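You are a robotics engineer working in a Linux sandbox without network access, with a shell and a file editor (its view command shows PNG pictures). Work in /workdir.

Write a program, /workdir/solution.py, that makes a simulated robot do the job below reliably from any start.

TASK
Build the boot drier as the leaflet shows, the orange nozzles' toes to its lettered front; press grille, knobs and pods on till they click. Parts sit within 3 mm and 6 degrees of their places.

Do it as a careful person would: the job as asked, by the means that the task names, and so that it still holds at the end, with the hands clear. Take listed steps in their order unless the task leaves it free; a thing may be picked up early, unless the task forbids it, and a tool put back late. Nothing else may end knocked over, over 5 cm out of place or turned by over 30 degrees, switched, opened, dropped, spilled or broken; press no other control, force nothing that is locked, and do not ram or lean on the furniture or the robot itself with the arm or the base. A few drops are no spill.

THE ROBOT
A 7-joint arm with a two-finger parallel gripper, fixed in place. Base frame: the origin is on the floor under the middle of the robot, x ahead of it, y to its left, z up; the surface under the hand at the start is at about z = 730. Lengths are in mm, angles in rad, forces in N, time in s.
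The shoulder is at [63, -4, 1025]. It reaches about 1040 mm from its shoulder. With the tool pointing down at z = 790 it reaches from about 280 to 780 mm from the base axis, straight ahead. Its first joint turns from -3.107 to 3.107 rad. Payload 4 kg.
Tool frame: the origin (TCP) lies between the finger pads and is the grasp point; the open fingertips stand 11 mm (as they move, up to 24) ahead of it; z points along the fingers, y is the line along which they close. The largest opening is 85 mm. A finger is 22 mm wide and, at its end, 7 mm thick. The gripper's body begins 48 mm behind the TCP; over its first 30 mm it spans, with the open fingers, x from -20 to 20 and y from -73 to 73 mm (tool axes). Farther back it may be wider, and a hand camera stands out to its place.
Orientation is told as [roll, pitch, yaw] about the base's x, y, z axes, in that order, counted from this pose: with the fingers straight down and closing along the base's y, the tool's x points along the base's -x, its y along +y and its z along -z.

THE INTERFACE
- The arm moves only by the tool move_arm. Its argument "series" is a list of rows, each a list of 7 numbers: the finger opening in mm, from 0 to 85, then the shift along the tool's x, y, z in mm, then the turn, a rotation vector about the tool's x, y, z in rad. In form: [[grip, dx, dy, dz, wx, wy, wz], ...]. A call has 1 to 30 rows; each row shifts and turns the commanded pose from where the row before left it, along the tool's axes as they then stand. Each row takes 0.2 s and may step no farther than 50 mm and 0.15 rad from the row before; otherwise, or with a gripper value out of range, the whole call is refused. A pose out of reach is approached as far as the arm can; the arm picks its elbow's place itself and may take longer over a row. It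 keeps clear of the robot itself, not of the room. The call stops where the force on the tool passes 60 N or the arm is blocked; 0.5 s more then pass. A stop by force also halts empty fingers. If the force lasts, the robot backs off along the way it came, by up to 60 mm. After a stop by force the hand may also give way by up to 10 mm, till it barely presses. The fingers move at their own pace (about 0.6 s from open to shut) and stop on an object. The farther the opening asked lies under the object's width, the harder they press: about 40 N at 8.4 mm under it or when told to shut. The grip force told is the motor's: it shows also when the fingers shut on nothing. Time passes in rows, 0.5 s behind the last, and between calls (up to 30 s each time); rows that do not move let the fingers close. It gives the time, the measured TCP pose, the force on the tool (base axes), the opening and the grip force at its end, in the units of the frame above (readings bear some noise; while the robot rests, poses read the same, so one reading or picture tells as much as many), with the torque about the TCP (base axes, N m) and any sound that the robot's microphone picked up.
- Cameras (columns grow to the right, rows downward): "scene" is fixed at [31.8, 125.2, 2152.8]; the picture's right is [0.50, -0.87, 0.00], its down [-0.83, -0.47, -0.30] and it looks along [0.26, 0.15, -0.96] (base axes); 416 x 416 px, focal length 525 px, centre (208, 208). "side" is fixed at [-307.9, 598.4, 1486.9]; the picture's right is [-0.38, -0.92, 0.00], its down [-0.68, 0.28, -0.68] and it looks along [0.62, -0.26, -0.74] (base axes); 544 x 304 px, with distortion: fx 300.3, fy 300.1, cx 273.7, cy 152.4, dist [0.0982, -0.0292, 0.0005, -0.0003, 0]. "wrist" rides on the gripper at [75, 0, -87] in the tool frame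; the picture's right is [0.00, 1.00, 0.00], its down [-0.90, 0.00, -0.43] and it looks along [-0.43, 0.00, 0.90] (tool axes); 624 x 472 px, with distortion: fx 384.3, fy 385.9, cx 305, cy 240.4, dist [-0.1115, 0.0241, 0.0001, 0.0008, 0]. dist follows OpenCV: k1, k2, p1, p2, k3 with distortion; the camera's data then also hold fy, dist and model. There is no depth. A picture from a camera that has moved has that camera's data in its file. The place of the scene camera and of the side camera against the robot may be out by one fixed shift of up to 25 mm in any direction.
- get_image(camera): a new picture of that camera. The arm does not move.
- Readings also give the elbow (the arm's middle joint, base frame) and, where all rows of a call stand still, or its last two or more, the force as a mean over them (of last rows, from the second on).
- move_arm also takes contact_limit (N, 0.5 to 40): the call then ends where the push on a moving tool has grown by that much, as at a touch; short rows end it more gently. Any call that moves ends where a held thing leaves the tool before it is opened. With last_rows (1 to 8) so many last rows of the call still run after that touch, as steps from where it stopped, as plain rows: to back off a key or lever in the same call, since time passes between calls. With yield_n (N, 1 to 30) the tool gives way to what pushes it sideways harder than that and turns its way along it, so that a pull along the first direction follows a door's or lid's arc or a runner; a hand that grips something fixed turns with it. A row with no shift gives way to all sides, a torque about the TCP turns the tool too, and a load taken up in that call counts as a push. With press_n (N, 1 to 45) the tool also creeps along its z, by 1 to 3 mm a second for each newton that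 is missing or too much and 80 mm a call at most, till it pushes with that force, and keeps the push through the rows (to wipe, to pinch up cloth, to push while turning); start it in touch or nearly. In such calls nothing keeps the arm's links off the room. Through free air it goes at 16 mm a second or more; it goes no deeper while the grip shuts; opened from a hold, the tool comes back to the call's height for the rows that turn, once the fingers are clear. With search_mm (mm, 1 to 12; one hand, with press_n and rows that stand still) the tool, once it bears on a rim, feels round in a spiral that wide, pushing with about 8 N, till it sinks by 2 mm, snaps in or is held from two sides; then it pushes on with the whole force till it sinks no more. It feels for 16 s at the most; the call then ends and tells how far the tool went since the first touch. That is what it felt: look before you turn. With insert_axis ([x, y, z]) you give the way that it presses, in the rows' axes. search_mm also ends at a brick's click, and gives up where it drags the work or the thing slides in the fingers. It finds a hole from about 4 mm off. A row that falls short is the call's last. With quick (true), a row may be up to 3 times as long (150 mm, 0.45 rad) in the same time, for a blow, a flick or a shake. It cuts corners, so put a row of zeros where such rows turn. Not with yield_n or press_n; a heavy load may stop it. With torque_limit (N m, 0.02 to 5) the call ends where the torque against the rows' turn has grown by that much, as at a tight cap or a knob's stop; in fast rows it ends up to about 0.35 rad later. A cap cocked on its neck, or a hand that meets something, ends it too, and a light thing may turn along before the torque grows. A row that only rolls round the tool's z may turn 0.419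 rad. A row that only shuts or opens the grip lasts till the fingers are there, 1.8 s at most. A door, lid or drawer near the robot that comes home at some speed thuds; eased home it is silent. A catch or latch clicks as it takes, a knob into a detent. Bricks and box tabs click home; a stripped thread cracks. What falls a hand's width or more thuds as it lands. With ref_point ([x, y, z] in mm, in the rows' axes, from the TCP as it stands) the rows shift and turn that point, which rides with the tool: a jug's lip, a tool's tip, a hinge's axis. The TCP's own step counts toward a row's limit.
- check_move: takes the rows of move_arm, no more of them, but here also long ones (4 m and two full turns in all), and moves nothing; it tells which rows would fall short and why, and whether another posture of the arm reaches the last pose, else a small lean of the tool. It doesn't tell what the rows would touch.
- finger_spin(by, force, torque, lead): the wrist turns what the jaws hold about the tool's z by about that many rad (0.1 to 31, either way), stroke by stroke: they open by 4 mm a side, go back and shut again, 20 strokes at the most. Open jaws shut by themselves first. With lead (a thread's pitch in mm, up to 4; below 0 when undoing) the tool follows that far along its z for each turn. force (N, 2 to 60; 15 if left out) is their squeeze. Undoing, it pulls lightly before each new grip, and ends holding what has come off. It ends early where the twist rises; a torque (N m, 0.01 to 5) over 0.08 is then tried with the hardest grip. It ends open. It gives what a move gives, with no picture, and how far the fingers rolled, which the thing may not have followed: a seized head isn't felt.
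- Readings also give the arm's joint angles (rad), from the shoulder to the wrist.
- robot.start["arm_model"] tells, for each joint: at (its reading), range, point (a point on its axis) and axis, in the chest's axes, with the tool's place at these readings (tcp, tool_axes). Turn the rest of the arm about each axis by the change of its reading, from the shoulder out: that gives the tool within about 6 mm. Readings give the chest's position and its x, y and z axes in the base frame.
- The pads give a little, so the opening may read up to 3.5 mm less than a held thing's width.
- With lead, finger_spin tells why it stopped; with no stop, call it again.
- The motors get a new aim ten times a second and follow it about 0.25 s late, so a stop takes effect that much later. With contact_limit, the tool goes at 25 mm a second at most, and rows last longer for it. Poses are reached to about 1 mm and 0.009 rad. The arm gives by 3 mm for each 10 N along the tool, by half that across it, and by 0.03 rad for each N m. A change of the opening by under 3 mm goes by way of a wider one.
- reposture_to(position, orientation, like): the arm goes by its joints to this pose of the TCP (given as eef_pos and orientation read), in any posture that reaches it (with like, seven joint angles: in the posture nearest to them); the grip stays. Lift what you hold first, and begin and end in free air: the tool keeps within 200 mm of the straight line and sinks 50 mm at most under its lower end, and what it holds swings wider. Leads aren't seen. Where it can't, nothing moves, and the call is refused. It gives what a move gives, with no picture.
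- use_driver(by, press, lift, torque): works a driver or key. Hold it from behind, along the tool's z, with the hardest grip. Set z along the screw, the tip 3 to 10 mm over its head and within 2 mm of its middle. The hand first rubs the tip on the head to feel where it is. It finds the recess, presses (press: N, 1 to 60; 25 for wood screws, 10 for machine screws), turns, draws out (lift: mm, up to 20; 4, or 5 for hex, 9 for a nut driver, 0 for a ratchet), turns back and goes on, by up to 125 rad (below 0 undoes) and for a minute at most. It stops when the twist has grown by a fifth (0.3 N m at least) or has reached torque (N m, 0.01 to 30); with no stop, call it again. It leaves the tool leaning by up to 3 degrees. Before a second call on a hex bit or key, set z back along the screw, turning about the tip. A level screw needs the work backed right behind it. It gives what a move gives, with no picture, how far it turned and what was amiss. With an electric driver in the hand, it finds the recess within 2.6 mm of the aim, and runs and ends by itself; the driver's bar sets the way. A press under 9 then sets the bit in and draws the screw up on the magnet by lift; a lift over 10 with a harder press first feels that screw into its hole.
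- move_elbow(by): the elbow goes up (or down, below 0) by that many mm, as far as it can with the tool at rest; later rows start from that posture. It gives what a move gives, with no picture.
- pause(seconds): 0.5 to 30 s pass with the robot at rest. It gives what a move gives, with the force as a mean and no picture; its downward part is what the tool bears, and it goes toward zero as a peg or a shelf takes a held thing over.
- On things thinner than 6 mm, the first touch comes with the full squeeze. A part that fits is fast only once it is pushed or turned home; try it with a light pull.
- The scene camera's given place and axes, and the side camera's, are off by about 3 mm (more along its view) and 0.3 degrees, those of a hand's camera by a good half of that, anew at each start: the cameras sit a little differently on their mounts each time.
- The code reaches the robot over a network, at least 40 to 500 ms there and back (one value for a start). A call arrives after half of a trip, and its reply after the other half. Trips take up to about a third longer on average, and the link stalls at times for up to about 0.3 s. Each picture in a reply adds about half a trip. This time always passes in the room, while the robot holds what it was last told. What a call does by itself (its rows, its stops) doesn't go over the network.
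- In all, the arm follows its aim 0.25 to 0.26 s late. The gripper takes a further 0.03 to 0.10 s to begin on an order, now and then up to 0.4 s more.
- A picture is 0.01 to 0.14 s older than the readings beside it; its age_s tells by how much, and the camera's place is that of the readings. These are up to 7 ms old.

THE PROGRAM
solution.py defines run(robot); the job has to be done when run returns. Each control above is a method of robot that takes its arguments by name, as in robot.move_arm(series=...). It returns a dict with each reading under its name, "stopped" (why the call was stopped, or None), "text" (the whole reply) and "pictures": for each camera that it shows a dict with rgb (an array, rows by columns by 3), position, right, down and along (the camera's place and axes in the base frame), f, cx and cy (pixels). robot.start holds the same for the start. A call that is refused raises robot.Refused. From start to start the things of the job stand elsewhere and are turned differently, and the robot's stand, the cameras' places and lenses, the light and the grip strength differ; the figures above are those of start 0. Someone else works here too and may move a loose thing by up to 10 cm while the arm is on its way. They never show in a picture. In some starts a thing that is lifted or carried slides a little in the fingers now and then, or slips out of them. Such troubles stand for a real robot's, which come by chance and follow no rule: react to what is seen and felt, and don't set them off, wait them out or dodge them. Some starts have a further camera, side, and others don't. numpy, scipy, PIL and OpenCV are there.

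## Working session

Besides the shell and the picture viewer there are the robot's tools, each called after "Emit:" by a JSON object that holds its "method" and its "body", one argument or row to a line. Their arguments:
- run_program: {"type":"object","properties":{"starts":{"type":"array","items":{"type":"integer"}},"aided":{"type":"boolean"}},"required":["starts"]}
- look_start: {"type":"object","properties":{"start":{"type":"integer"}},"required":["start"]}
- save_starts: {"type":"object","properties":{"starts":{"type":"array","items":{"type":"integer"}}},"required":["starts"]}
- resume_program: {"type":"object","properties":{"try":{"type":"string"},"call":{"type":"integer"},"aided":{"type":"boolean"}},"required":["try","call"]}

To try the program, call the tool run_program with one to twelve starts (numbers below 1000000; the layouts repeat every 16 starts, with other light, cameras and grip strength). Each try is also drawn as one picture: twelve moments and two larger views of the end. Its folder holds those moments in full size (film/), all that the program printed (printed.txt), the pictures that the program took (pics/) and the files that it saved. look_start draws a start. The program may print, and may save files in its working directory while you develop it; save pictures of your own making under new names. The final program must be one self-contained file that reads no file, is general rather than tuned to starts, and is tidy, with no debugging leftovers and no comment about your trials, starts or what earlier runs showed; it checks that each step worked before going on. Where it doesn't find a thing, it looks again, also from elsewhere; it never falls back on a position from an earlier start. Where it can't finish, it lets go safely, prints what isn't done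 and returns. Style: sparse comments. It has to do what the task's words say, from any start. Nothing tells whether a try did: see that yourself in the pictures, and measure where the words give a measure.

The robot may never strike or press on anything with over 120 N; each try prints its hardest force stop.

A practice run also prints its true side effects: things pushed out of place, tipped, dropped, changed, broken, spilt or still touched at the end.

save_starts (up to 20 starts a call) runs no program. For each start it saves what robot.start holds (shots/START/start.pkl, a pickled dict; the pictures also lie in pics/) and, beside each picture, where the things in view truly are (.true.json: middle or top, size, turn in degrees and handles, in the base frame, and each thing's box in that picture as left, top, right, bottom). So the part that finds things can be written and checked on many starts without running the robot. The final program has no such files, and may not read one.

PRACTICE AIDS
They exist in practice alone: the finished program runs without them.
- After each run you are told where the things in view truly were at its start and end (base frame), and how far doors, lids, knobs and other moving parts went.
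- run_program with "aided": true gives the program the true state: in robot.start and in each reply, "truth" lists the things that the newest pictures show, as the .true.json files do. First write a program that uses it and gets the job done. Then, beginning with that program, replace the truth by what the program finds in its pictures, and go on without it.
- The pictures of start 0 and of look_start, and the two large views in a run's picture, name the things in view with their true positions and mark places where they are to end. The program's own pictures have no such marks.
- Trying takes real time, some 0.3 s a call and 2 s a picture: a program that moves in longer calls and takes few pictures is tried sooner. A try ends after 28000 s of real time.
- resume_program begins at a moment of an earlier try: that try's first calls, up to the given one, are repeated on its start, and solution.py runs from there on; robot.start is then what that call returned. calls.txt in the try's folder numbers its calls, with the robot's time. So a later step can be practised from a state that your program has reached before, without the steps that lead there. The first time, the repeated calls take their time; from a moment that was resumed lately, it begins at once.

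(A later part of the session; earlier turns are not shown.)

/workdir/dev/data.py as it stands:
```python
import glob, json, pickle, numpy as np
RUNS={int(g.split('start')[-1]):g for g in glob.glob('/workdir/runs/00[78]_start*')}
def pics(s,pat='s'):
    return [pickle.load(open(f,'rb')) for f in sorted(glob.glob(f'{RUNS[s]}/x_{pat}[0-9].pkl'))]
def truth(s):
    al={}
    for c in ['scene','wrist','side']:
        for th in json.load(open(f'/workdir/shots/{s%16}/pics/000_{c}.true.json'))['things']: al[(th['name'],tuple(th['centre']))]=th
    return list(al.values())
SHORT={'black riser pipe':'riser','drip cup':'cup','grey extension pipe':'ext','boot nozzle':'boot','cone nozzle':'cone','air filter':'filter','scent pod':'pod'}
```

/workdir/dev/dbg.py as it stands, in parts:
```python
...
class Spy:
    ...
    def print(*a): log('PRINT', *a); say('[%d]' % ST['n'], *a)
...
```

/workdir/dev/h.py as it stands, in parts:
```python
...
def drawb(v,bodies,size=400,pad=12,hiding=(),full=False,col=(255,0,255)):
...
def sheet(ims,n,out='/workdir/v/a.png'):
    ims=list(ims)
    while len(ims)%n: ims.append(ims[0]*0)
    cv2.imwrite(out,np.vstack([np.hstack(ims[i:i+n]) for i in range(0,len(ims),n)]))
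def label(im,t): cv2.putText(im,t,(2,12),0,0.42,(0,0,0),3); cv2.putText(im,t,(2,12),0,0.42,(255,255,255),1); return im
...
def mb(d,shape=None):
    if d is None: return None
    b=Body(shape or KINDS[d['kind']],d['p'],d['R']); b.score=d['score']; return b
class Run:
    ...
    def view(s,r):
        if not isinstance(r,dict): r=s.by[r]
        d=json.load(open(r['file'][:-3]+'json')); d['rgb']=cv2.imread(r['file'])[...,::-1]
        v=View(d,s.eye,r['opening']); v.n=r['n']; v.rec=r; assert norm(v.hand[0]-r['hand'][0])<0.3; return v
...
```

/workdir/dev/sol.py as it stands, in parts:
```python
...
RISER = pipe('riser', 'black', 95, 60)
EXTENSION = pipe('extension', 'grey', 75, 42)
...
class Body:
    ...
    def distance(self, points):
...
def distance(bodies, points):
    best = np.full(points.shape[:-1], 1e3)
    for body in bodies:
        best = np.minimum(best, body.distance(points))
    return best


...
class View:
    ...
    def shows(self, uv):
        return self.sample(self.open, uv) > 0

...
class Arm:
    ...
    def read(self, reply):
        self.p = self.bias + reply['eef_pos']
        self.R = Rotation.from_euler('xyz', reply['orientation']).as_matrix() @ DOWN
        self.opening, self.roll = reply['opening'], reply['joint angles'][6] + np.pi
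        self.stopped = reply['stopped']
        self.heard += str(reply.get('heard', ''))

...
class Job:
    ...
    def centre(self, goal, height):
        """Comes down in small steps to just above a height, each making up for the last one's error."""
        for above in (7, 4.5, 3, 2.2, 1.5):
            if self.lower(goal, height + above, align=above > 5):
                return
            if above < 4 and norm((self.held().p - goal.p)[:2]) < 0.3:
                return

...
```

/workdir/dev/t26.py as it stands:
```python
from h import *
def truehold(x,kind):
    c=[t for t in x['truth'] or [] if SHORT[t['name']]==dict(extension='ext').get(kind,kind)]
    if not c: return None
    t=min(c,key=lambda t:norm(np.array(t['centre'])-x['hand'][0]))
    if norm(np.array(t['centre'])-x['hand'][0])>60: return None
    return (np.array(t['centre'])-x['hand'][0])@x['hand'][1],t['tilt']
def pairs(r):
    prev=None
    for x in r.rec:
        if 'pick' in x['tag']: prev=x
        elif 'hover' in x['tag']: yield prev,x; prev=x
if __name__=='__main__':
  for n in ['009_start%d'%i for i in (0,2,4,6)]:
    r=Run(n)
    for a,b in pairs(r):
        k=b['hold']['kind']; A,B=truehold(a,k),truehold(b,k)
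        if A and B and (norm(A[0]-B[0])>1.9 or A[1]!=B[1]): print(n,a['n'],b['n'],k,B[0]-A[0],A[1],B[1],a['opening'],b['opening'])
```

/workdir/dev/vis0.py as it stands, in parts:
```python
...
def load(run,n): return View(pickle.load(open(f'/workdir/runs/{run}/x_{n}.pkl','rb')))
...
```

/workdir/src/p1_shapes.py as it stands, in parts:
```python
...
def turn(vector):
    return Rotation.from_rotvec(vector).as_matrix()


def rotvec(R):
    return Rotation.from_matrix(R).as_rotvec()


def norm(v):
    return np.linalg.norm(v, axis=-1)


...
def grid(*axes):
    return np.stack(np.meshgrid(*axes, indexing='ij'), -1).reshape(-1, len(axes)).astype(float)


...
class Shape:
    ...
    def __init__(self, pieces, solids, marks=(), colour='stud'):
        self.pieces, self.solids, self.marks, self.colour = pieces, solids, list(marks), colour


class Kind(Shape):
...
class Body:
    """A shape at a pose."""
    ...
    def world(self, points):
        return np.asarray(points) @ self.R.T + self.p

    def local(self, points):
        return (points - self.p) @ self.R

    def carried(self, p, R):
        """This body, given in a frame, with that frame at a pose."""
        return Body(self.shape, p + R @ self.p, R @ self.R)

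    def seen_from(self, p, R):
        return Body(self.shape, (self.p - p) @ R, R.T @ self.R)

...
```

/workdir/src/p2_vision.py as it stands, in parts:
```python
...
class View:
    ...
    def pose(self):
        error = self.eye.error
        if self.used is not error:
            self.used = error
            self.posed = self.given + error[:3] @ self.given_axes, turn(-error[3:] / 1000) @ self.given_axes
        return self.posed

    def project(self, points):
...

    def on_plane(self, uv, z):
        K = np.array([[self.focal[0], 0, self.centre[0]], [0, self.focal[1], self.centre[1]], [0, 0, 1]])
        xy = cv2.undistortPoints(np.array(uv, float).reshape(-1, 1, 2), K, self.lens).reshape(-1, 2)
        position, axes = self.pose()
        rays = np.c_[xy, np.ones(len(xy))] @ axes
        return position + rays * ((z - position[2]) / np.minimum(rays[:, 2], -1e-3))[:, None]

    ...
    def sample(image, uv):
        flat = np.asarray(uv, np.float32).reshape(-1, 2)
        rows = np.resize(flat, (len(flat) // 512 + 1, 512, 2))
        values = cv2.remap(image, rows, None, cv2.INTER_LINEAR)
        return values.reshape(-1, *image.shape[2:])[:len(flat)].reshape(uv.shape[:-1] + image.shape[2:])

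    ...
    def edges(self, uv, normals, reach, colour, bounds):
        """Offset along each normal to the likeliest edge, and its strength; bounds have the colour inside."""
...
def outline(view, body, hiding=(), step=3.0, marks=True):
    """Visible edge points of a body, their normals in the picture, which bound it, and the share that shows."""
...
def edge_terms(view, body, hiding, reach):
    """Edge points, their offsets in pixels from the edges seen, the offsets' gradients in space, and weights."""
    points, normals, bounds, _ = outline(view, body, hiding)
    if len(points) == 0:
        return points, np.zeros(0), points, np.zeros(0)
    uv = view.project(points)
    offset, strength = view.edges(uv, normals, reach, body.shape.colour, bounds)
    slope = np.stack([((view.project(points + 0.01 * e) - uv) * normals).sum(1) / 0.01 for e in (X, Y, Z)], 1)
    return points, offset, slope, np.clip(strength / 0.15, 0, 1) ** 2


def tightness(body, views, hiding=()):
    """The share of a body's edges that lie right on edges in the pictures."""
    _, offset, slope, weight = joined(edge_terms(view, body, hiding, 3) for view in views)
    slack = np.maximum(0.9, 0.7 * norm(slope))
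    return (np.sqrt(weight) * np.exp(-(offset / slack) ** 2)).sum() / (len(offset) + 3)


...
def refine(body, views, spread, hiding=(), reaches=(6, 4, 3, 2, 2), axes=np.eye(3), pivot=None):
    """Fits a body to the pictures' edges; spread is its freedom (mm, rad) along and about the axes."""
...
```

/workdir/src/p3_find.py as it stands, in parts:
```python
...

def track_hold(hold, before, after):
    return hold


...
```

```bash
cd /workdir && python - <<'E'
import re
p='src/p1_shapes.py'; s=open(p).read()
s=s.replace("""        self.pieces, self.solids, self.marks, self.colour = pieces, solids, list(marks), colour
""","""        self.pieces, self.solids, self.marks, self.colour = pieces, solids, list(marks), colour
        self.imprint = None
""")
open(p,'w').write(s)
p='src/p2_vision.py'; s=open(p).read()
s=s.replace("""    points, normals, bounds, _ = outline(view, body, hiding)
    if len(points) == 0:""","""    if body.shape.imprint:
        points, normals, bounds = body.shape.imprint
        points = body.world(points)
    else:
        points, normals, bounds, _ = outline(view, body, hiding)
    if len(points) == 0:""")
s=s.replace("""def tightness(body""",'''def imprinted(body, view):
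    """The body with the edges that a view shows of it in place of those of its model."""
    _, normals, bounds, _ = outline(view, body)
    points, offset, slope, weight = edge_terms(view, body, (), 2.5)
    points, keep = points + slope * (offset / norm(slope) ** 2)[:, None], weight > 0.3
    shape = copy.copy(body.shape)
    shape.imprint = body.local(points[keep]), normals[keep], bounds[keep]
    return Body(shape, body.p, body.R)


def tightness(body''')
open(p,'w').write(s)
p='src/p3_find.py'; s=open(p).read()
i=s.index('def track_hold')
s=s[:i]+'''def track_hold(hold, before, view):
    """Follows a gripped part from one picture to the next; it can only have slid or swung between the pads."""
    (p, R), start = view.hand, hold.carried(*before.hand)
    marked = imprinted(start, before).seen_from(*before.hand).carried(p, R)
    points, normals, _ = marked.shape.imprint
    pivot, slides = p + R[:, 2] * 12, grid(np.arange(-6, 6.1, 0.5), [0], np.arange(-8, 10.1, 2))
    tried = []
    for swing in np.arange(-0.24, 0.25, 0.03):
        swung = marked.seen_from(pivot, R).carried(pivot, R @ turn(Y * swing))
        uv = view.project(swung.world(points) + (slides @ R.T)[:, None])
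        step = norm(view.sample(view.smooth, uv + normals) - view.sample(view.smooth, uv - normals))
        score = (step / (step + 15)).mean(1) - 0.002 * norm(slides) - 0.1 * abs(swing)
        swung.p, swung.score = swung.p + R @ slides[score.argmax()], score.max()
        tried.append(swung)
    fits = [marked] + [refine(body, [view], [3, 0.3, 3, 0.004, 0.05, 0.01], (), (3, 2, 1.5, 1.5), R, pivot)
                       for body in [marked] + sorted(tried, key=lambda body: -body.score)[:3]]
    scores = [tightness(body, [view]) for body in fits]
    best = np.argmax(np.add(scores, [0.1, 0.03, 0, 0, 0]))
    moved = Body(hold.shape, fits[best].p, fits[best].R).seen_from(p, R)
    moved.score = scores[best]
    moved.all=np.array(scores); moved.fit=fits[1+np.argmax(scores[1:])].seen_from(p,R)
    return moved
'''
open(p,'w').write(s)
E
cd dev; cat > t27.py <<'E'
from t26 import *
G=pickle.load(open('gold.pkl','rb')); ims=[]
for n in G:
    r=Run(n); r.eye.error=G[n]
    for A,B in pairs(r):
        a,b=r.view(A),r.view(B); h=mb(B['hold']); k=h.shape.name
        h=refine(h.carried(*a.hand),[a],[3,.3,3,.003,.05,.003],(),(7,5,3,2),a.hand[1],a.hand[0]).seen_from(*a.hand)
        t0=time.time(); m=track_hold(h,a,b); T=truehold(A,k),truehold(B,k)
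        print(n[-1],B['n'],k[:6].ljust(6),'MOVED' if norm(m.p-h.p)>0.01 else '     ',(m.fit.p-h.p).round(1),np.degrees(rotvec(m.fit.R@h.R.T)).round(1),m.all[:2],'%.2f'%m.all.max(),'true dz %.1f'%(T[1][0]-T[0][0])[2] if T[0] and T[1] else '')
E
python t27.py
```

```text
0 57 blue k       [ 0. -0. -0.] [ 0.   0.1 -0. ] [0.89 0.89] 0.89 
0 80 red kn       [ 1.8 -0.  -1.5] [-0.  14.6  0. ] [0.61 0.63] 0.66 
0 94 red kn       [ 1.7  0.  -1.5] [-0.  10.8 -0. ] [0.7  0.72] 0.79 
0 142 red kn       [-0.1 -0.   0.1] [ 0.  -0.2 -0. ] [0.85 0.85] 0.86 
0 169 filter       [ 1.  -0.  -0.8] [0.  2.1 0. ] [0.75 0.77] 0.79 true dz -0.5
0 192 pod    MOVED [-0.4  0.1  2. ] [-0.   4.9 -0. ] [0.66 0.69] 0.77 true dz -0.2
0 217 pod          [ 0.7  0.  -1.2] [-0.  -0.8 -0. ] [0.83 0.86] 0.87 
0 241 grille       [ 0.2 -0.  -0.2] [ 0.   0.2 -0. ] [0.79 0.8 ] 0.80 
0 269 riser        [-0. -0. -0.] [ 0.1 -0.  -0. ] [0.85 0.85] 0.85 true dz -0.0
0 294 riser        [-0.  -0.1  0.3] [ 0.1  0.2 -0. ] [0.8  0.81] 0.81 true dz 0.4
0 319 riser        [ 0.1 -0.  -0.4] [-0.  -0.3 -0. ] [0.74 0.76] 0.76 true dz 0.7
0 343 riser        [-3.5 -0.  -0.7] [-0.  -2.4 -0.1] [0.72 0.74] 0.78 true dz -0.3
0 368 cup          [-0.2 -0.   0.1] [ 0.  -0.1 -0. ] [0.92 0.92] 0.92 true dz 0.3
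0 402 cup          [-0. -0. -0.] [-0.  0. -0.] [0.84 0.85] 0.85 true dz -0.5
0 432 cup          [-0.1 -0.   0.1] [ 0.  -0.1 -0. ] [0.92 0.92] 0.92 true dz 0.1
0 462 cup          [ 0.  0. -0.] [-0.   0.1  0. ] [0.86 0.86] 0.86 true dz -0.4
0 496 extens       [ 0. -0. -0.] [ 0.  0. -0.] [0.9  0.91] 0.91 true dz 0.2
0 554 extens       [ 0.2  0.  -0.3] [-0. -0. -0.] [0.89 0.9 ] 0.90 true dz 1.1
0 579 cone         [ 0.6  0.1 -1.6] [ 0.1 -0.4  0. ] [0.83 0.84] 0.87 true dz -0.1
0 602 cone   MOVED [ 2.6 -0.   0.3] [ 0.  -0.2  0. ] [0.57 0.7 ] 0.71 true dz -0.3
0 626 boot         [-0.7 -0.   0.6] [-0.  -0.5  0. ] [0.91 0.9 ] 0.92 true dz 0.7
0 650 boot         [ 0.   0.  -0.1] [-0.  0.  0.] [0.89 0.88] 0.89 true dz 0.2
2 57 blue k       [ 0.1  0.  -0. ] [0.  0.5 0. ] [0.87 0.87] 0.87 
2 84 red kn       [ 0.1 -0.  -0.1] [ 0.   0.2 -0. ] [0.89 0.88] 0.89 
2 111 filter       [ 1.1  0.1 -1. ] [-0.   6.3  0. ] [0.81 0.8 ] 0.82 true dz -0.2
2 135 pod    MOVED [-1.  -0.1  3.9] [0.  6.7 0. ] [0.69 0.7 ] 0.80 
2 146 pod          [-0.1  0.  -0.2] [-0. -1.  0.] [0.83 0.84] 0.84 
2 195 pod    MOVED [-0.9 -0.   3.4] [ 0.   6.2 -0. ] [0.76 0.78] 0.86 
2 210 pod          [ 0.   0.  -0.1] [-0.  -0.4 -0. ] [0.87 0.89] 0.89 
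2 258 pod          [-1.5  0.   4.1] [-0.   6.2  0. ] [0.74 0.76] 0.83 
2 282 pod          [ 0.  -0.  -0.1] [-0.  -0.2  0. ] [0.88 0.88] 0.88 true dz -0.2
2 291 pod          [-0.3  0.   0.3] [ 0.  -0.2  0. ] [0.79 0.8 ] 0.80 true dz -0.4
2 339 pod          [ 0.2  0.  -0.1] [-0.   0.2 -0. ] [0.85 0.86] 0.86 true dz 0.2
2 362 grille       [ 0.2  0.  -0.2] [-0.   0.2 -0. ] [0.87 0.88] 0.88 
2 389 riser  MOVED [0.3 0.  6.2] [0.  0.1 0. ] [0.32 0.44] 0.93 true dz 6.2
2 403 riser  MOVED [ 0.7  0.2 -0.2] [-0.1  0.7  0. ] [0.72 0.87] 0.87 true dz -0.4
2 451 riser        [-0.5 -0.   0.3] [ 0.  -0.1  0. ] [0.87 0.88] 0.88 true dz 0.2
2 475 riser  MOVED [-0.3 -0.   6. ] [ 0.  -0.1 -0. ] [0.4  0.51] 0.81 true dz 5.5
2 488 riser  MOVED [-0.1 -0.   3.2] [ 0.  -2.8  0. ] [0.4  0.52] 0.79 true dz 5.4
2 537 riser        [-0.1 -0.   0.2] [-0.   0.1  0. ] [0.83 0.84] 0.84 true dz -0.1
2 561 riser        [ 0.  -0.  -0.1] [ 0. -0. -0.] [0.91 0.92] 0.92 true dz -0.9
2 585 riser        [ 0.4  0.1 -2.4] [-0.  -1.7  0. ] [0.82 0.82] 0.82 true dz 0.1
2 607 cup          [-0.  0.  0.] [-0.  0. -0.] [0.88 0.88] 0.88 true dz -0.2
2 638 cup    MOVED [-0.1  0.  -3. ] [ 0.1 -0.2 -0. ] [0.42 0.66] 0.83 true dz -3.6
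2 672 cup          [ 0.  0. -0.] [-0.  0. -0.] [0.92 0.92] 0.92 true dz -0.4
4 57 blue k       [ 0.  -0.  -0.1] [0. 0. 0.] [0.82 0.82] 0.82 
4 81 red kn       [-0.1 -0.   0.1] [0.  0.1 0. ] [0.91 0.91] 0.92 
4 152 filter       [ 0.4  0.  -0.5] [-0.   0.3  0. ] [0.93 0.94] 0.95 true dz -0.3
4 176 pod          [-1.3  0.   5.4] [-0. 12. -0.] [0.73 0.74] 0.81 true dz -0.2
4 201 pod          [ 0.2  0.  -0.1] [ 0.   0.1 -0. ] [0.81 0.82] 0.82 
4 223 grille       [ 0.4 -0.  -0.3] [ 0.   0.6 -0. ] [0.88 0.91] 0.91 
4 250 riser        [-0.   0.   0.4] [ 0.   0.2 -0. ] [0.86 0.87] 0.87 true dz 0.3
4 274 riser        [-0.2  0.1 -0. ] [-0.  -0.1 -0. ] [0.77 0.78] 0.78 true dz 0.3
4 298 riser        [ 0.1  0.  -0.3] [-0.  -0.2  0. ] [0.8  0.81] 0.81 true dz 1.1
4 321 riser        [ 0.7 -0.   0.1] [0.  0.4 0. ] [0.76 0.78] 0.78 true dz 0.7
4 344 cup          [-0.  0.  0.] [-0. -0. -0.] [0.92 0.92] 0.92 true dz 0.2
4 375 cup          [-0. -0.  0.] [ 0.  0. -0.] [0.88 0.88] 0.88 true dz -0.0
4 404 cup          [-0.1 -0.   0.1] [-0.  -0.1 -0. ] [0.94 0.94] 0.94 true dz -0.3
4 432 cup    MOVED [-0.   0.  -2.1] [-0.   0.1 -0. ] [0.43 0.71] 0.85 true dz -1.9
4 458 extens       [ 0.5  0.1 -0.1] [-0.   0.3 -0. ] [0.82 0.83] 0.83 true dz 0.1
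4 483 extens       [ 0.2 -0.   0. ] [-0.   0.2 -0. ] [0.83 0.85] 0.85 true dz 0.1
4 507 cone         [0.2 0.  0.1] [-0.   0.2 -0. ] [0.85 0.86] 0.86 true dz -0.5
4 529 cone   MOVED [-1.1 -0.2  8.2] [-0.1 -4.9 -0. ] [0.63 0.65] 0.75 true dz -0.1
4 553 boot         [ 0.9  0.  -0.2] [ 0.   0.9 -0.1] [0.85 0.87] 0.88 true dz 0.6
4 576 boot   MOVED [-0.4  0.1 -0.8] [-0.  -0.3  0.5] [0.75 0.91] 0.91 true dz -1.5
4 589 boot         [0.5 0.1 0. ] [ 0.   0.5 -0. ] [0.88 0.89] 0.89 true dz -0.1
4 637 boot         [ 0.1 -0.1 -0.1] [-0. -0.  0.] [0.86 0.86] 0.86 true dz 1.1
6 57 blue k       [ 0.1  0.  -0.1] [ 0.   0.6 -0. ] [0.84 0.85] 0.85 
6 70 blue k       [-0.1 -0.   0.2] [ 0.  -0.1  0. ] [0.92 0.92] 0.92 
6 118 blue k       [ 0.2  0.  -0.1] [ 0.   0.8 -0. ] [0.81 0.82] 0.82 
6 131 blue k       [-0.1 -0.   0.1] [-0.  -0.4  0. ] [0.91 0.91] 0.91 
6 179 blue k       [ 0.1 -0.  -0. ] [-0.   0.3 -0. ] [0.87 0.88] 0.88 
6 193 blue k       [-0.2 -0.   0.3] [-0.  -0.5 -0. ] [0.92 0.93] 0.93 
6 241 blue k       [ 0.5  0.  -0.4] [0.  0.7 0. ] [0.81 0.82] 0.82 
6 255 blue k       [ 0.  -0.  -0.1] [-0.  -0.1 -0. ] [0.89 0.89] 0.89 
6 303 blue k       [0.1 0.  0. ] [ 0.  1. -0.] [0.81 0.81] 0.81 
6 317 blue k       [-0.1 -0.   0.1] [-0.  -0.3  0. ] [0.91 0.91] 0.91 
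```

```bash
cd /workdir/dev; cat > t28.py <<'E'
from t26 import *
G=pickle.load(open('gold.pkl','rb')); ims=[]
want={'009_start0':(192,602,343),'009_start2':(135,111),'009_start4':(529,576,176)}
def dr(v,pts,size=300):
    p=v.project(pts); im=v.rgb[...,::-1].copy()
    c=(p.max(0)+p.min(0))/2; h=(p.max(0)-p.min(0)).max()/2+25; k=size/2/h
    im=cv2.warpAffine(im,np.array([[-k,0,size/2+k*c[0]],[0,-k,size/2+k*c[1]]]),(size,size),flags=cv2.INTER_CUBIC)
    for q in size/2-(p-c)*k: cv2.circle(im,tuple(np.round(q).astype(int)),1,(0,255,0),-1)
    return im
for n in want:
    r=Run(n); r.eye.error=G[n]
    for A,B in pairs(r):
        if B['n'] not in want[n]: continue
        a,b=r.view(A),r.view(B); h=mb(B['hold']); k=h.shape.name
        h=refine(h.carried(*a.hand),[a],[3,.3,3,.003,.05,.003],(),(7,5,3,2),a.hand[1],a.hand[0])
        m=imprinted(h,a); ims.append(label(dr(a,m.world(m.shape.imprint[0])),str(A['n']))); m=m.seen_from(*a.hand).carried(*b.hand); ims.append(label(dr(b,m.world(m.shape.imprint[0])),str(B['n'])))
sheet(ims,4)
E
python t28.py
```

```text
(no output)
```

View /workdir/v/a.png

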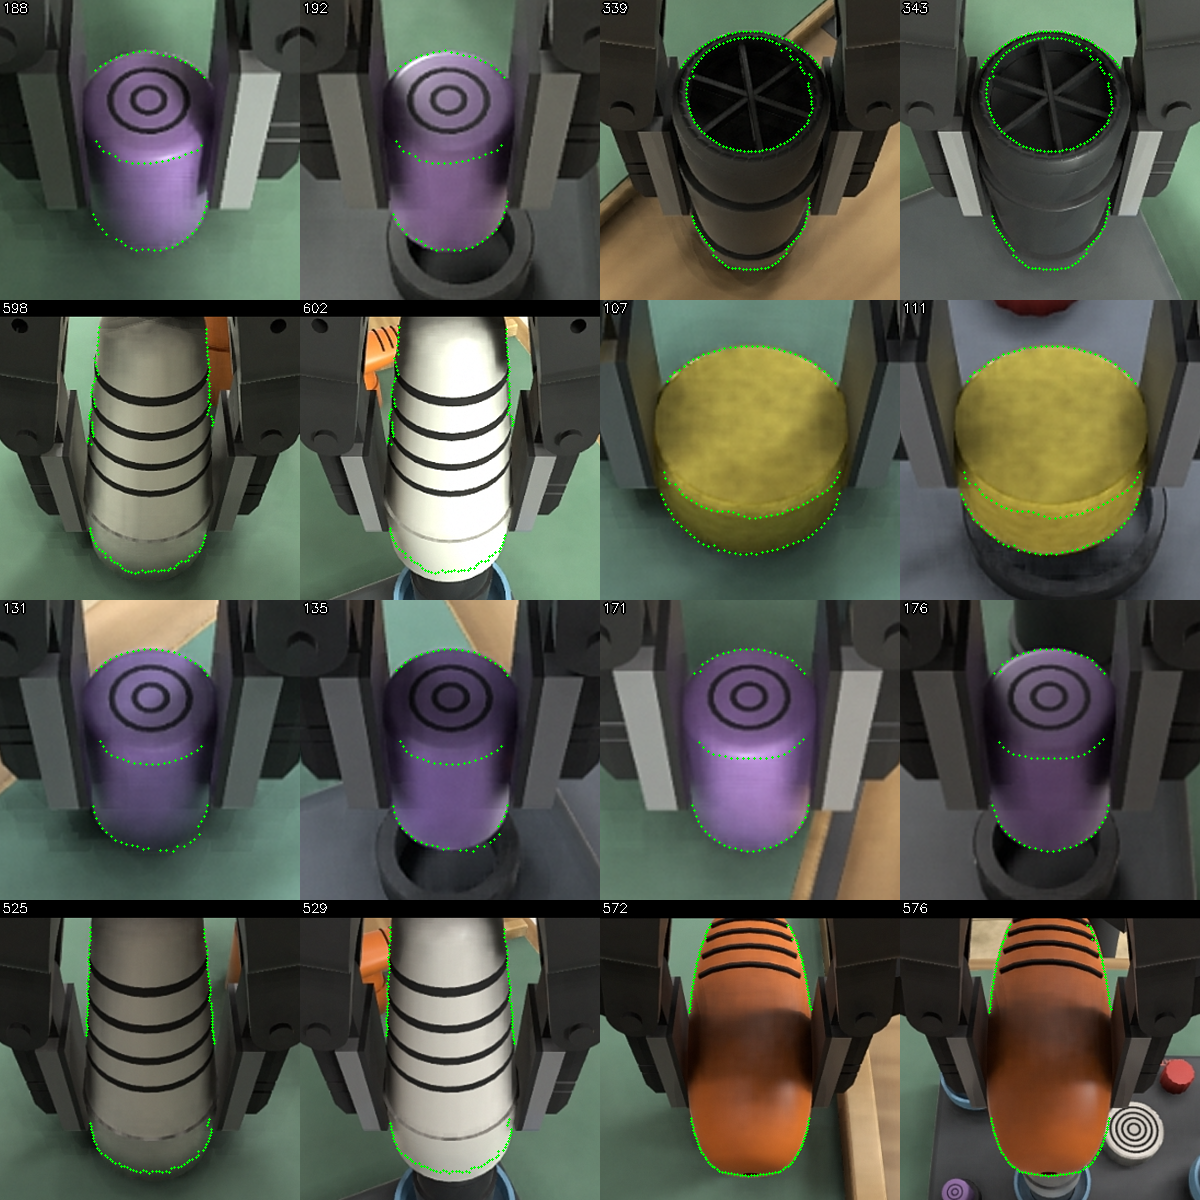

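```bash
cd /workdir && python - <<'E'
p='src/p2_vision.py'; s=open(p).read()
i=s.index('def imprinted'); j=s.index('def tightness')
s=s[:i]+'''def imprinted(body, view):
    """The body with the edges that a view shows on it in place of those of its model."""
    log, inside = np.log(view.smooth + 20), np.zeros_like(view.open)
    for piece in body.shape.pieces:
        cv2.fillConvexPoly(inside, cv2.convexHull(view.project(body.world(piece)).astype(np.int32)), 1)
    dx, dy = (cv2.Sobel(log, -1, *order) for order in ((1, 0), (0, 1)))
    found = cv2.Canny((dx * 100).astype(np.int16), (dy * 100).astype(np.int16), 30, 45, L2gradient=True)
    rows, columns = np.nonzero(found & view.open & cv2.dilate(inside, np.ones((7, 7), np.uint8)))
    rows, columns = rows[::len(rows) // 500 + 1], columns[::len(rows) // 500 + 1]
    at = rows, columns, np.hypot(dx, dy)[rows, columns].argmax(1)
    uv, normals = np.c_[columns, rows].astype(float), np.c_[dx[at], dy[at]] / np.hypot(dx[at], dy[at])[:, None]
    bounds = np.zeros(len(uv), bool)
    uv += normals * view.edges(uv, normals, 1, body.shape.colour, bounds)[0][:, None]
    lines = view.pose()[0] + view.rays(uv)[:, None] * np.arange(60, 220, 0.5)[:, None]
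    first = np.maximum(body.distance(lines), 0).argmin(1)
    shape = copy.copy(body.shape)
    shape.imprint = body.local(lines[np.arange(len(uv)), first]), normals, bounds
    return Body(shape, body.p, body.R)


'''+s[j:]
s=s.replace('''    def on_plane(self, uv, z):
        K = np.array([[self.focal[0], 0, self.centre[0]], [0, self.focal[1], self.centre[1]], [0, 0, 1]])
        xy = cv2.undistortPoints(np.array(uv, float).reshape(-1, 1, 2), K, self.lens).reshape(-1, 2)
        position, axes = self.pose()
        rays = np.c_[xy, np.ones(len(xy))] @ axes
        return position''','''    def rays(self, uv):
        K = np.array([[self.focal[0], 0, self.centre[0]], [0, self.focal[1], self.centre[1]], [0, 0, 1]])
        xy = cv2.undistortPoints(np.array(uv, float).reshape(-1, 1, 2), K, self.lens).reshape(-1, 2)
        return np.c_[xy, np.ones(len(xy))] @ self.pose()[1]

    def on_plane(self, uv, z):
        position, rays = self.pose()[0], self.rays(uv)
        return position''')
open(p,'w').write(s)
E
cd dev; python t28.py; time python t27.py | awk '{print}' | cut -c1-110 > /tmp/o.txt; cat /tmp/o.txt
```

```text
0 57 blue k       [ 0.  -0.1  0.1] [ 0.   0.3 -0. ] [0.79 0.79] 0.79 
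0 80 red kn       [-0.3 -0.2  0.1] [-0. -1.  0.] [0.64 0.66] 0.66 
0 94 red kn       [ 0.   0.  -0.1] [-0.  -0.   0.1] [0.8 0.8] 0.80 
0 142 red kn       [-0. -0. -0.] [-0.  0.  0.] [0.67 0.67] 0.67 
0 169 filter       [ 0.3 -0.  -0.2] [ 0.   0.3 -0. ] [0.55 0.56] 0.56 true dz -0.5
0 192 pod          [ 0.1  0.  -0. ] [-0.   0.2  0. ] [0.77 0.78] 0.78 true dz -0.2
0 217 pod          [ 0.3  0.  -0.3] [-0.   0.1 -0. ] [0.78 0.78] 0.78 
0 241 grille       [ 0.2 -0.  -0.1] [0.  0.2 0. ] [0.9 0.9] 0.90 
0 269 riser        [ 0.  -0.1 -0.1] [ 0.1 -0.1  0. ] [0.78 0.79] 0.79 true dz -0.0
0 294 riser        [ 0.  -0.   0.2] [ 0.   0.2 -0. ] [0.76 0.76] 0.76 true dz 0.4
0 319 riser        [-0.1  0.  -0.2] [-0.  -0.2  0.1] [0.73 0.74] 0.74 true dz 0.7
0 343 riser        [ 0.1  0.  -0.1] [-0.  -0.1 -0.1] [0.71 0.73] 0.73 true dz -0.3
0 368 cup          [-0.  0. -0.] [-0.   0.1  0.1] [0.74 0.74] 0.74 true dz 0.3
0 402 cup          [ 0.2 -0.  -0.2] [-0.   0.3  0. ] [0.7 0.7] 0.70 true dz -0.5
0 432 cup          [ 0.1  0.  -0.1] [ 0.   0.1 -0. ] [0.8 0.8] 0.80 true dz 0.1
0 462 cup          [ 0.3 -0.  -0.3] [ 0.   0.4 -0. ] [0.76 0.77] 0.77 true dz -0.4
0 496 extens       [-0. -0. -0.] [ 0.  -0.   0.1] [0.82 0.82] 0.82 true dz 0.2
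0 554 extens       [-0.1 -0.   0.1] [ 0.1 -0.   0.1] [0.8  0.81] 0.81 true dz 1.1
0 579 cone         [-0.   0.   0.1] [-0.   0.1 -0. ] [0.94 0.94] 0.95 true dz -0.1
0 602 cone         [ 0. -0.  0.] [0. 0. 0.] [0.88 0.88] 0.88 true dz -0.3
0 626 boot         [-0.1  0.   0.1] [-0.  -0.1  0. ] [0.86 0.86] 0.86 true dz 0.7
0 650 boot         [-0.1  0.  -0. ] [ 0. -0.  0.] [0.88 0.88] 0.88 true dz 0.2
2 57 blue k       [-0.   0.   0.1] [ 0.   0.1 -0.1] [0.86 0.86] 0.86 
2 84 red kn       [ 0.1 -0.  -0.2] [-0. -0.  0.] [0.77 0.77] 0.77 
2 111 filter       [-0.2 -0.   0.2] [-0.  -0.4 -0. ] [0.78 0.79] 0.79 true dz -0.2
2 135 pod          [ 0.2 -0.  -0.2] [ 0.   0.1 -0. ] [0.83 0.83] 0.83 
2 146 pod          [-0.3  0.   0.2] [-0.  -0.3  0. ] [0.87 0.88] 0.88 
2 195 pod          [ 0.2 -0.  -0.2] [0.  0.1 0. ] [0.86 0.86] 0.86 
2 210 pod          [-0.1 -0.   0.2] [-0.  -0.2 -0. ] [0.85 0.86] 0.86 
2 258 pod          [ 0.  -0.  -0.2] [-0.  -0.2 -0. ] [0.87 0.88] 0.88 
2 282 pod          [ 0.1  0.  -0.1] [-0. -0. -0.] [0.87 0.87] 0.87 true dz -0.2
2 291 pod          [-0.3  0.   0.2] [-0.  -0.2  0. ] [0.85 0.85] 0.85 true dz -0.4
2 339 pod          [ 0.1 -0.  -0.1] [0.  0.1 0. ] [0.87 0.87] 0.87 true dz 0.2
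2 362 grille       [ 0.1  0.  -0.1] [-0.   0.1  0. ] [0.96 0.96] 0.96 
2 389 riser  MOVED [0.3 0.  6.2] [-0.   0.1  0.1] [0.43 0.46] 0.77 true dz 6.2
2 403 riser  MOVED [ 0.6  0.1 -0.1] [-0.1  0.8  0.1] [0.66 0.8 ] 0.81 true dz -0.4
2 451 riser        [0.1 0.  0.1] [0.  0.1 0.1] [0.84 0.84] 0.84 true dz 0.2
2 475 riser  MOVED [-0.2 -0.   6. ] [0.1 0.  0.4] [0.47 0.5 ] 0.79 true dz 5.5
2 488 riser  MOVED [-0.4 -0.2  4.9] [ 0.2 -0.4 -0. ] [0.45 0.56] 0.84 true dz 5.4
2 537 riser        [-0.  0.  0.] [-0.   0.1 -0. ] [0.78 0.78] 0.78 true dz -0.1
2 561 riser        [ 0.  -0.  -0.1] [ 0. -0.  0.] [0.79 0.79] 0.79 true dz -0.9
2 585 riser        [0.2 0.  0.1] [0.1 0.3 0. ] [0.7  0.71] 0.71 true dz 0.1
2 607 cup          [ 0.2  0.  -0.2] [-0.   0.2  0. ] [0.79 0.8 ] 0.80 true dz -0.2
2 638 cup    MOVED [ 0.  -0.  -3.1] [ 0.  -0.2  0.1] [0.38 0.51] 0.68 true dz -3.6
2 672 cup          [ 0.1  0.  -0.1] [-0.   0.1  0. ] [0.85 0.85] 0.85 true dz -0.4
4 57 blue k       [-0.1 -0.   0. ] [ 0.  -0.2 -0. ] [0.69 0.69] 0.69 
4 81 red kn       [-0.2 -0.   0.3] [ 0.  0. -0.] [0.78 0.78] 0.78 
4 152 filter       [ 0.3 -0.  -0.2] [-0.   0.3  0. ] [0.84 0.84] 0.84 true dz -0.3
4 176 pod          [ 0.2  0.  -0.3] [-0.  0.  0.] [0.87 0.87] 0.87 true dz -0.2
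4 201 pod          [ 0.3  0.  -0.2] [-0.   0.2 -0. ] [0.8 0.8] 0.80 
4 223 grille       [ 0.1  0.  -0. ] [-0.   0.2 -0. ] [0.93 0.93] 0.93 
4 250 riser        [-0.   0.1  0.2] [0.  0.1 0. ] [0.78 0.79] 0.79 true dz 0.3
4 274 riser        [-0.  0.  0.] [ 0. -0.  0.] [0.8 0.8] 0.80 true dz 0.3
4 298 riser        [-0.1  0.   0.4] [-0.   0.1  0. ] [0.73 0.74] 0.74 true dz 1.1
4 321 riser        [-0.   0.  -0.1] [-0.  -0.1 -0.1] [0.8 0.8] 0.80 true dz 0.7
4 344 cup          [ 0.1  0.  -0.1] [0.  0.1 0.1] [0.83 0.83] 0.83 true dz 0.2
4 375 cup          [ 0.2  0.  -0.2] [ 0.   0.3 -0. ] [0.76 0.76] 0.76 true dz -0.0
4 404 cup          [ 0.1 -0.  -0.1] [-0.   0.1  0.1] [0.83 0.83] 0.83 true dz -0.3
4 432 cup    MOVED [ 0.2 -0.  -2.2] [0.  0.2 0. ] [0.43 0.6 ] 0.78 true dz -1.9
4 458 extens       [ 0.1 -0.  -0.1] [ 0.  -0.   0.1] [0.8 0.8] 0.80 true dz 0.1
4 483 extens       [ 0. -0.  0.] [-0.   0.1  0.1] [0.82 0.82] 0.82 true dz 0.1
4 507 cone         [0. 0. 0.] [-0.  0.  0.] [0.92 0.92] 0.92 true dz -0.5
4 529 cone         [-0.  -0.  -0.1] [ 0.  -0.1 -0. ] [0.92 0.93] 0.93 true dz -0.1
4 553 boot         [-0.1  0.   0. ] [-0.  -0.1  0. ] [0.85 0.85] 0.85 true dz 0.6
4 576 boot   MOVED [-0.7  0.2 -0.8] [-0.  -0.7  0.4] [0.61 0.82] 0.82 true dz -1.5
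4 589 boot         [0.1 0.1 0.1] [0.  0.3 0.1] [0.74 0.76] 0.76 true dz -0.1
4 637 boot         [ 0.3 -0.  -0.1] [-0.   0.2  0. ] [0.85 0.85] 0.85 true dz 1.1
6 57 blue k       [ 0.2  0.  -0.1] [0.  0.5 0. ] [0.72 0.72] 0.72 
6 70 blue k       [-0.2 -0.   0.2] [ 0.  -0.1 -0. ] [0.86 0.86] 0.86 
6 118 blue k       [ 0.2  0.1 -0.1] [-0.   0.7 -0.1] [0.78 0.78] 0.78 
6 131 blue k       [-0.2 -0.   0.1] [ 0.  -0.7 -0.1] [0.87 0.87] 0.87 
6 179 blue k       [ 0.1 -0.  -0. ] [ 0.   0.3 -0. ] [0.86 0.87] 0.87 
6 193 blue k       [-0.3 -0.   0.3] [-0.  -0.8 -0. ] [0.77 0.78] 0.79 
6 241 blue k       [ 0. -0. -0.] [ 0.   0.3 -0. ] [0.82 0.83] 0.83 
6 255 blue k       [-0.1 -0.  -0. ] [-0.  -0.4  0. ] [0.88 0.88] 0.89 
6 303 blue k       [ 0.1 -0.   0.1] [0. 1. 0.] [0.81 0.82] 0.82 
6 317 blue k       [-0.2  0.   0.1] [ 0.  -0.4  0.1] [0.82 0.82] 0.82 
real	0m15.181s
user	0m15.932s
sys	0m0.602s
```

View /workdir/v/a.png

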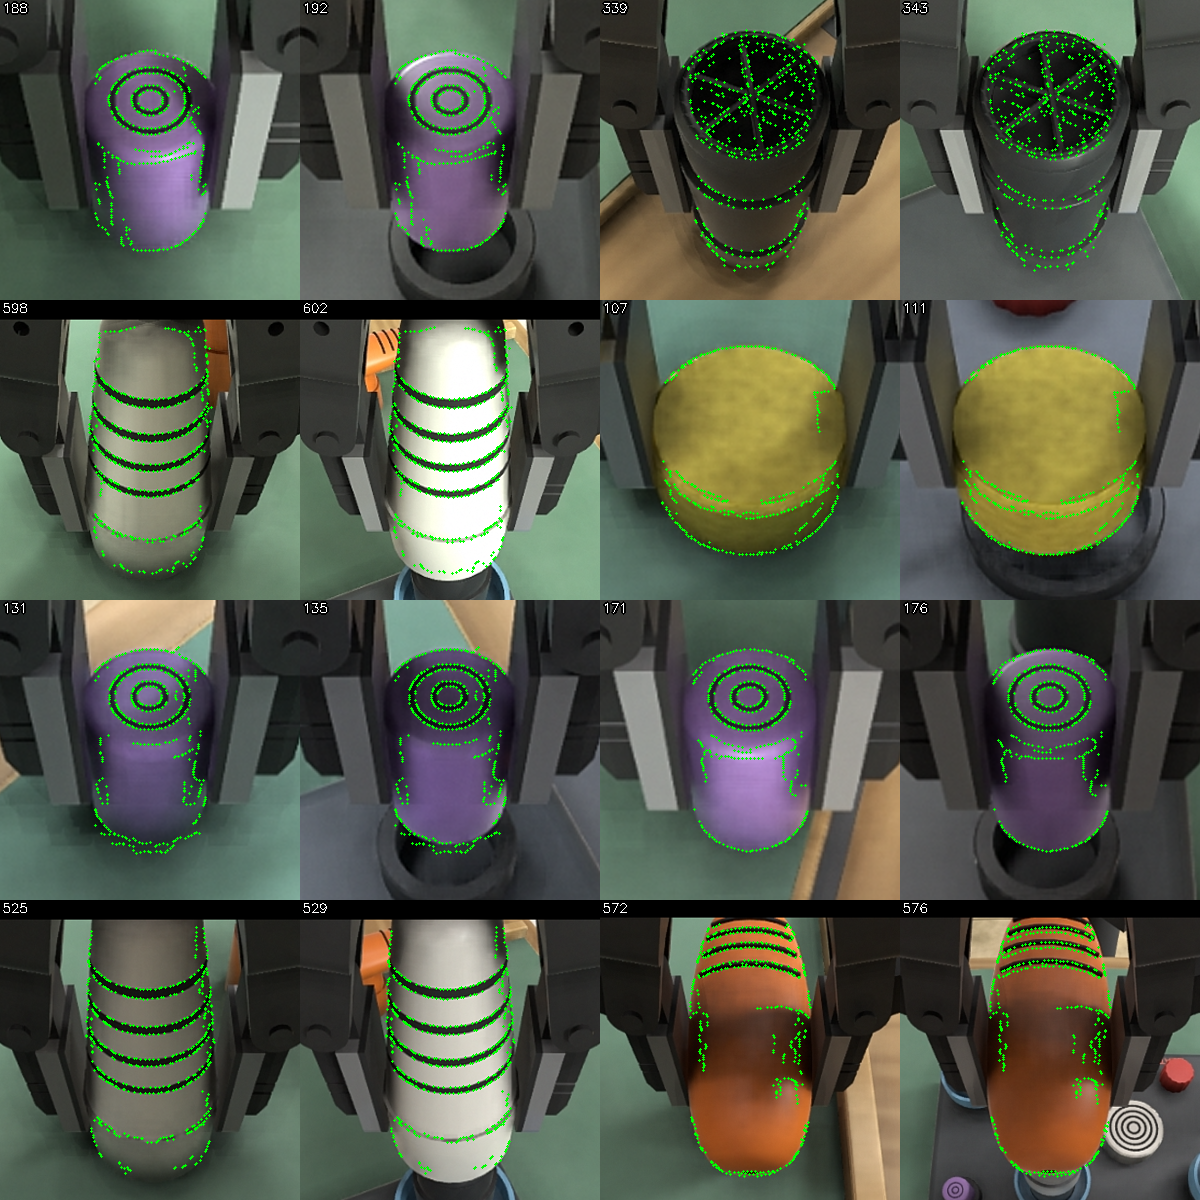

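```bash
cd /workdir && python - <<'E'
p='src/p3_find.py'; s=open(p).read()
s=s.replace("""[refine(body, [view], [3, 0.3, 3, 0.004, 0.05, 0.01], (), (3, 2, 1.5, 1.5), R, pivot)""","""[refine(body, [view], [3, 0.3, 3, roll, 0.05, roll], (), (3, 2, 1.5, 1.5), R, pivot)""")
s=s.replace("""    fits = [marked] + [refine""","""    roll = 0.006 if hold.shape.round else 0.06
    fits = [marked] + [refine""")
open(p,'w').write(s)
E
cd dev; python t27.py | grep -E "boot|MOVED"; python - <<'E'
from t26 import *
r=Run('009_start4')
for n in (572,576,589):
    x=r.by[n]; print(n,x['hand'][0],x['hand'][1].round(2).tolist(),[t for t in x['truth'] if 'boot' in t['name'] and norm(np.array(t['centre'])-x['hand'][0])<60])
E
```

```text
0 626 boot         [-0.1  0.1  0.1] [-0.1 -0.1  0. ] [0.86 0.86] 0.86 true dz 0.7
0 650 boot         [-0.1 -0.   0. ] [ 0.1 -0.1  0. ] [0.88 0.88] 0.88 true dz 0.2
2 389 riser  MOVED [0.3 0.  6.2] [-0.   0.1  0. ] [0.43 0.45] 0.78 true dz 6.2
2 403 riser  MOVED [ 0.6  0.1 -0.1] [-0.2  0.8  0.1] [0.66 0.81] 0.81 true dz -0.4
2 475 riser  MOVED [-0.1 -0.1  6. ] [0.1 0.  0.2] [0.47 0.5 ] 0.78 true dz 5.5
2 488 riser  MOVED [-0.4 -0.2  4.8] [ 0.3 -0.4 -0. ] [0.45 0.56] 0.84 true dz 5.4
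2 638 cup    MOVED [-0.1 -0.  -3. ] [ 0.  -0.3  0. ] [0.38 0.51] 0.68 true dz -3.6
4 432 cup    MOVED [ 0.2 -0.  -2.2] [0.  0.3 0. ] [0.43 0.59] 0.78 true dz -1.9
4 553 boot         [-0.1  0.   0. ] [-0.  -0.1  0. ] [0.85 0.85] 0.85 true dz 0.6
4 576 boot   MOVED [-0.6  1.5 -0.9] [-1.4 -0.7  0.2] [0.61 0.85] 0.85 true dz -1.5
4 589 boot         [ 0.3 -0.   0.1] [0.1 0.5 0.1] [0.74 0.75] 0.76 true dz -0.1
4 637 boot         [ 0.1  0.  -0.1] [-0.1  0.   0. ] [0.85 0.85] 0.85 true dz 1.1
572 [147.01 684.72 803.18] [[0.71, 0.7, 0.09], [0.7, -0.71, 0.09], [0.13, 0.0, -0.99]] [{'name': 'boot nozzle', 'centre': [139.0, 678.0, 775.0], 'size': [41.0, 96.0, 67.0], 'yaw': -45.0, 'tilt': 0, 'foot_top_z': [742.0, 809.0]}]
576 [ 546.01  441.11 1021.79] [[0.7, 0.71, 0.09], [0.7, -0.71, 0.09], [0.13, 0.01, -0.99]] [{'name': 'boot nozzle', 'centre': [538.0, 433.0, 995.0], 'size': [41.0, 96.0, 67.0], 'yaw': -45.0, 'tilt': 4, 'foot_top_z': [960.0, 1030.0]}]
589 [517.96 126.97 826.82] [[0.86, -0.5, 0.11], [-0.5, -0.87, -0.06], [0.13, 0.0, -0.99]] [{'name': 'boot nozzle', 'centre': [507.0, 133.0, 800.0], 'size': [41.0, 96.0, 67.0], 'yaw': -120.0, 'tilt': 4, 'foot_top_z': [766.0, 835.0]}]
```

```bash
cd /workdir/dev; cat > t29.py <<'E'
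from t26 import *
G=pickle.load(open('gold.pkl','rb')); n='009_start4'; r=Run(n); r.eye.error=G[n]
for na,nb in ((572,576),(633,637)):
  a,b=r.view(na),r.view(nb); h=mb(r.by[nb]['hold'])
  h=refine(h.carried(*a.hand),[a],[3,.3,3,.003,.003,.003],(),(7,5,3,2),a.hand[1],a.hand[0]).seen_from(*a.hand)
  p,R=b.hand; m=imprinted(h.carried(*a.hand),a).seen_from(*a.hand).carried(p,R); pivot=p+R[:,2]*12
  for roll in (0,-.03,-.06):
   for sw in np.arange(-.09,.1,.03):
    s=m.seen_from(pivot,R).carried(pivot,R@turn(Y*sw+X*roll))
    f=refine(s,[b],[3,.5,3,1e-4,1e-4,.03],(),(4,3,2,1.5,1.5),R,pivot); print('%.2f'%tightness(f,[b]),end=' ')
   print()
E
python t29.py; grep -E "^(57[2-9]|58[0-6]) " ../runs/009_start4/log.txt | cut -c1-250
```

```text
0.71 0.77 0.82 0.82 0.65 0.65 0.60 
0.72 0.78 0.84 0.86 0.63 0.66 0.59 
0.71 0.76 0.82 0.84 0.57 0.64 0.54 
0.71 0.77 0.82 0.85 0.83 0.77 0.69 
0.71 0.76 0.81 0.82 0.80 0.75 0.67 
0.66 0.72 0.74 0.73 0.73 0.69 0.63 
572 895s  hold [-7.51 -0.17 61.95] vs plan [-0.72 -0.17 -0.21] vs seen [-0.34  0.23 -0.04] rot [ 0.1  0.2 -0.2] sc0.91
576 904s  track d [0. 0. 0.] rot [0. 0. 0.] sc0.91
582 910s    . {'contact_limit': 6.0} [545.6, 440.3, 1008.5] F [-0.2, 0.6, -0.4] op 39.8  stopped in row 3: the force on the tool changed by as much as was asked; the commanded pose now lies on the ro 
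582 910s  low [ 0.2  0.9 26.4] [ 0.5 -0.6 25.3] [ 0.3  0.7 22.9] [ 0.1 -0.6 22.1] [ 0.3  0.6 22.2] [ 0.2  0.6 20.8]! lean0.6
583 928s    . {'press_n': 10, 'search_mm': 5, 'insert_axis': [np.float64(-0.1375624048859627), np.float64(0.001980984882991879), np.float64(0.9904911208389926)]} [544.4, 446.2, 1008.6] F [-0.3, -0.4, 7.7] op 39.8   t: 927.8|eef_pos: [544.4, 446.2, 10
585 930s    . {'contact_limit': 6.0} [544.9, 444.9, 1007.6] F [0.1, 0.0, -0.4] op 39.8  stopped in row 3: the force on the tool changed by as much as was asked; the commanded pose now lies on the ro 
585 930s  low [-0.8  5.3 19.9]! lean0.7
585 930s PRINT right boot: the right boot did not go home
```

```bash
cd /workdir/dev; cat > t30.py <<'E'
from h import *
r=Run('009_start2'); G=pickle.load(open('gold.pkl','rb'))
x=r.by[328]; L=[mb(d) for d in x['loose']]
print([(b.shape.name,b.p.round(),round(b.score,2)) for b in L if b.shape in (EXTENSION,RISER)])
print([(t['name'],t['centre'],t['tilt']) for t in truth(2) if 'pipe' in t['name']])
e=min(L,key=lambda b:norm(b.p[:2]-[276,388]))
V=[r.view(y) for y in r.rec if 295<y['n']<=325]
sheet([drawb(v,[e],300,40) for v in V if v.shows(v.project(e.middle))][:4],4)
E
python t30.py
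```

```text
[('riser', array([289., 572., 739.]), np.float64(0.91)), ('riser', array([234., 699., 739.]), np.float64(0.88)), ('riser', array([530.,  85., 739.]), np.float64(0.86)), ('riser', array([504.,   5., 739.]), np.float64(0.79)), ('extension', array([451.,  98., 739.]), np.float64(0.75)), ('extension', array([276., 388., 739.]), np.float64(0.65))]
[('black riser pipe', [290.0, 573.0, 789.0], 0), ('black riser pipe', [235.0, 700.0, 789.0], 0), ('grey extension pipe', [276.0, 390.0, 779.0], 0), ('black riser pipe', [530.0, 86.0, 789.0], 0), ('black riser pipe', [504.0, 6.0, 789.0], 0), ('grey extension pipe', [452.0, 100.0, 779.0], 0)]
```

View /workdir/v/a.png

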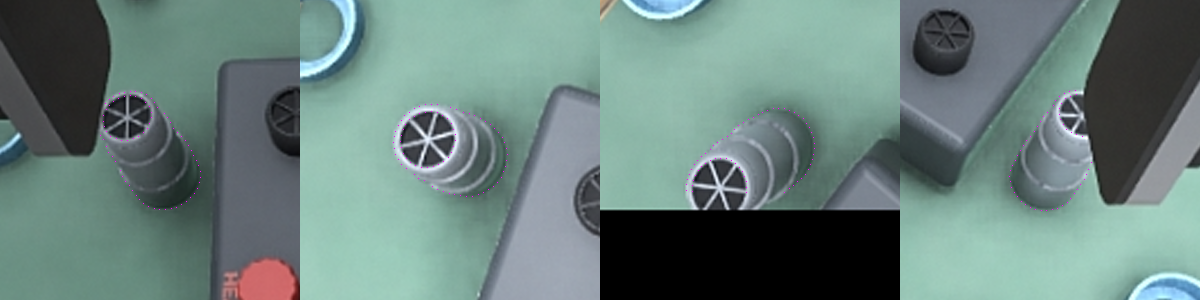

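```bash
cd /workdir/dev; cat > t30.py <<'E'
from h import *
r=Run('009_start2'); G=pickle.load(open('gold.pkl','rb'))
x=r.by[183]; L=[mb(d) for d in x['loose']]
e=min(L,key=lambda b:norm(b.p[:2]-[756,338]))
V=[r.view(y) for y in r.rec if 150<y['n']<=180]
sheet([drawb(v,[e],300,70) for v in V if v.shows(v.project(e.middle))][:4],4)
E
python t30.py
```

```text
(no output)
```

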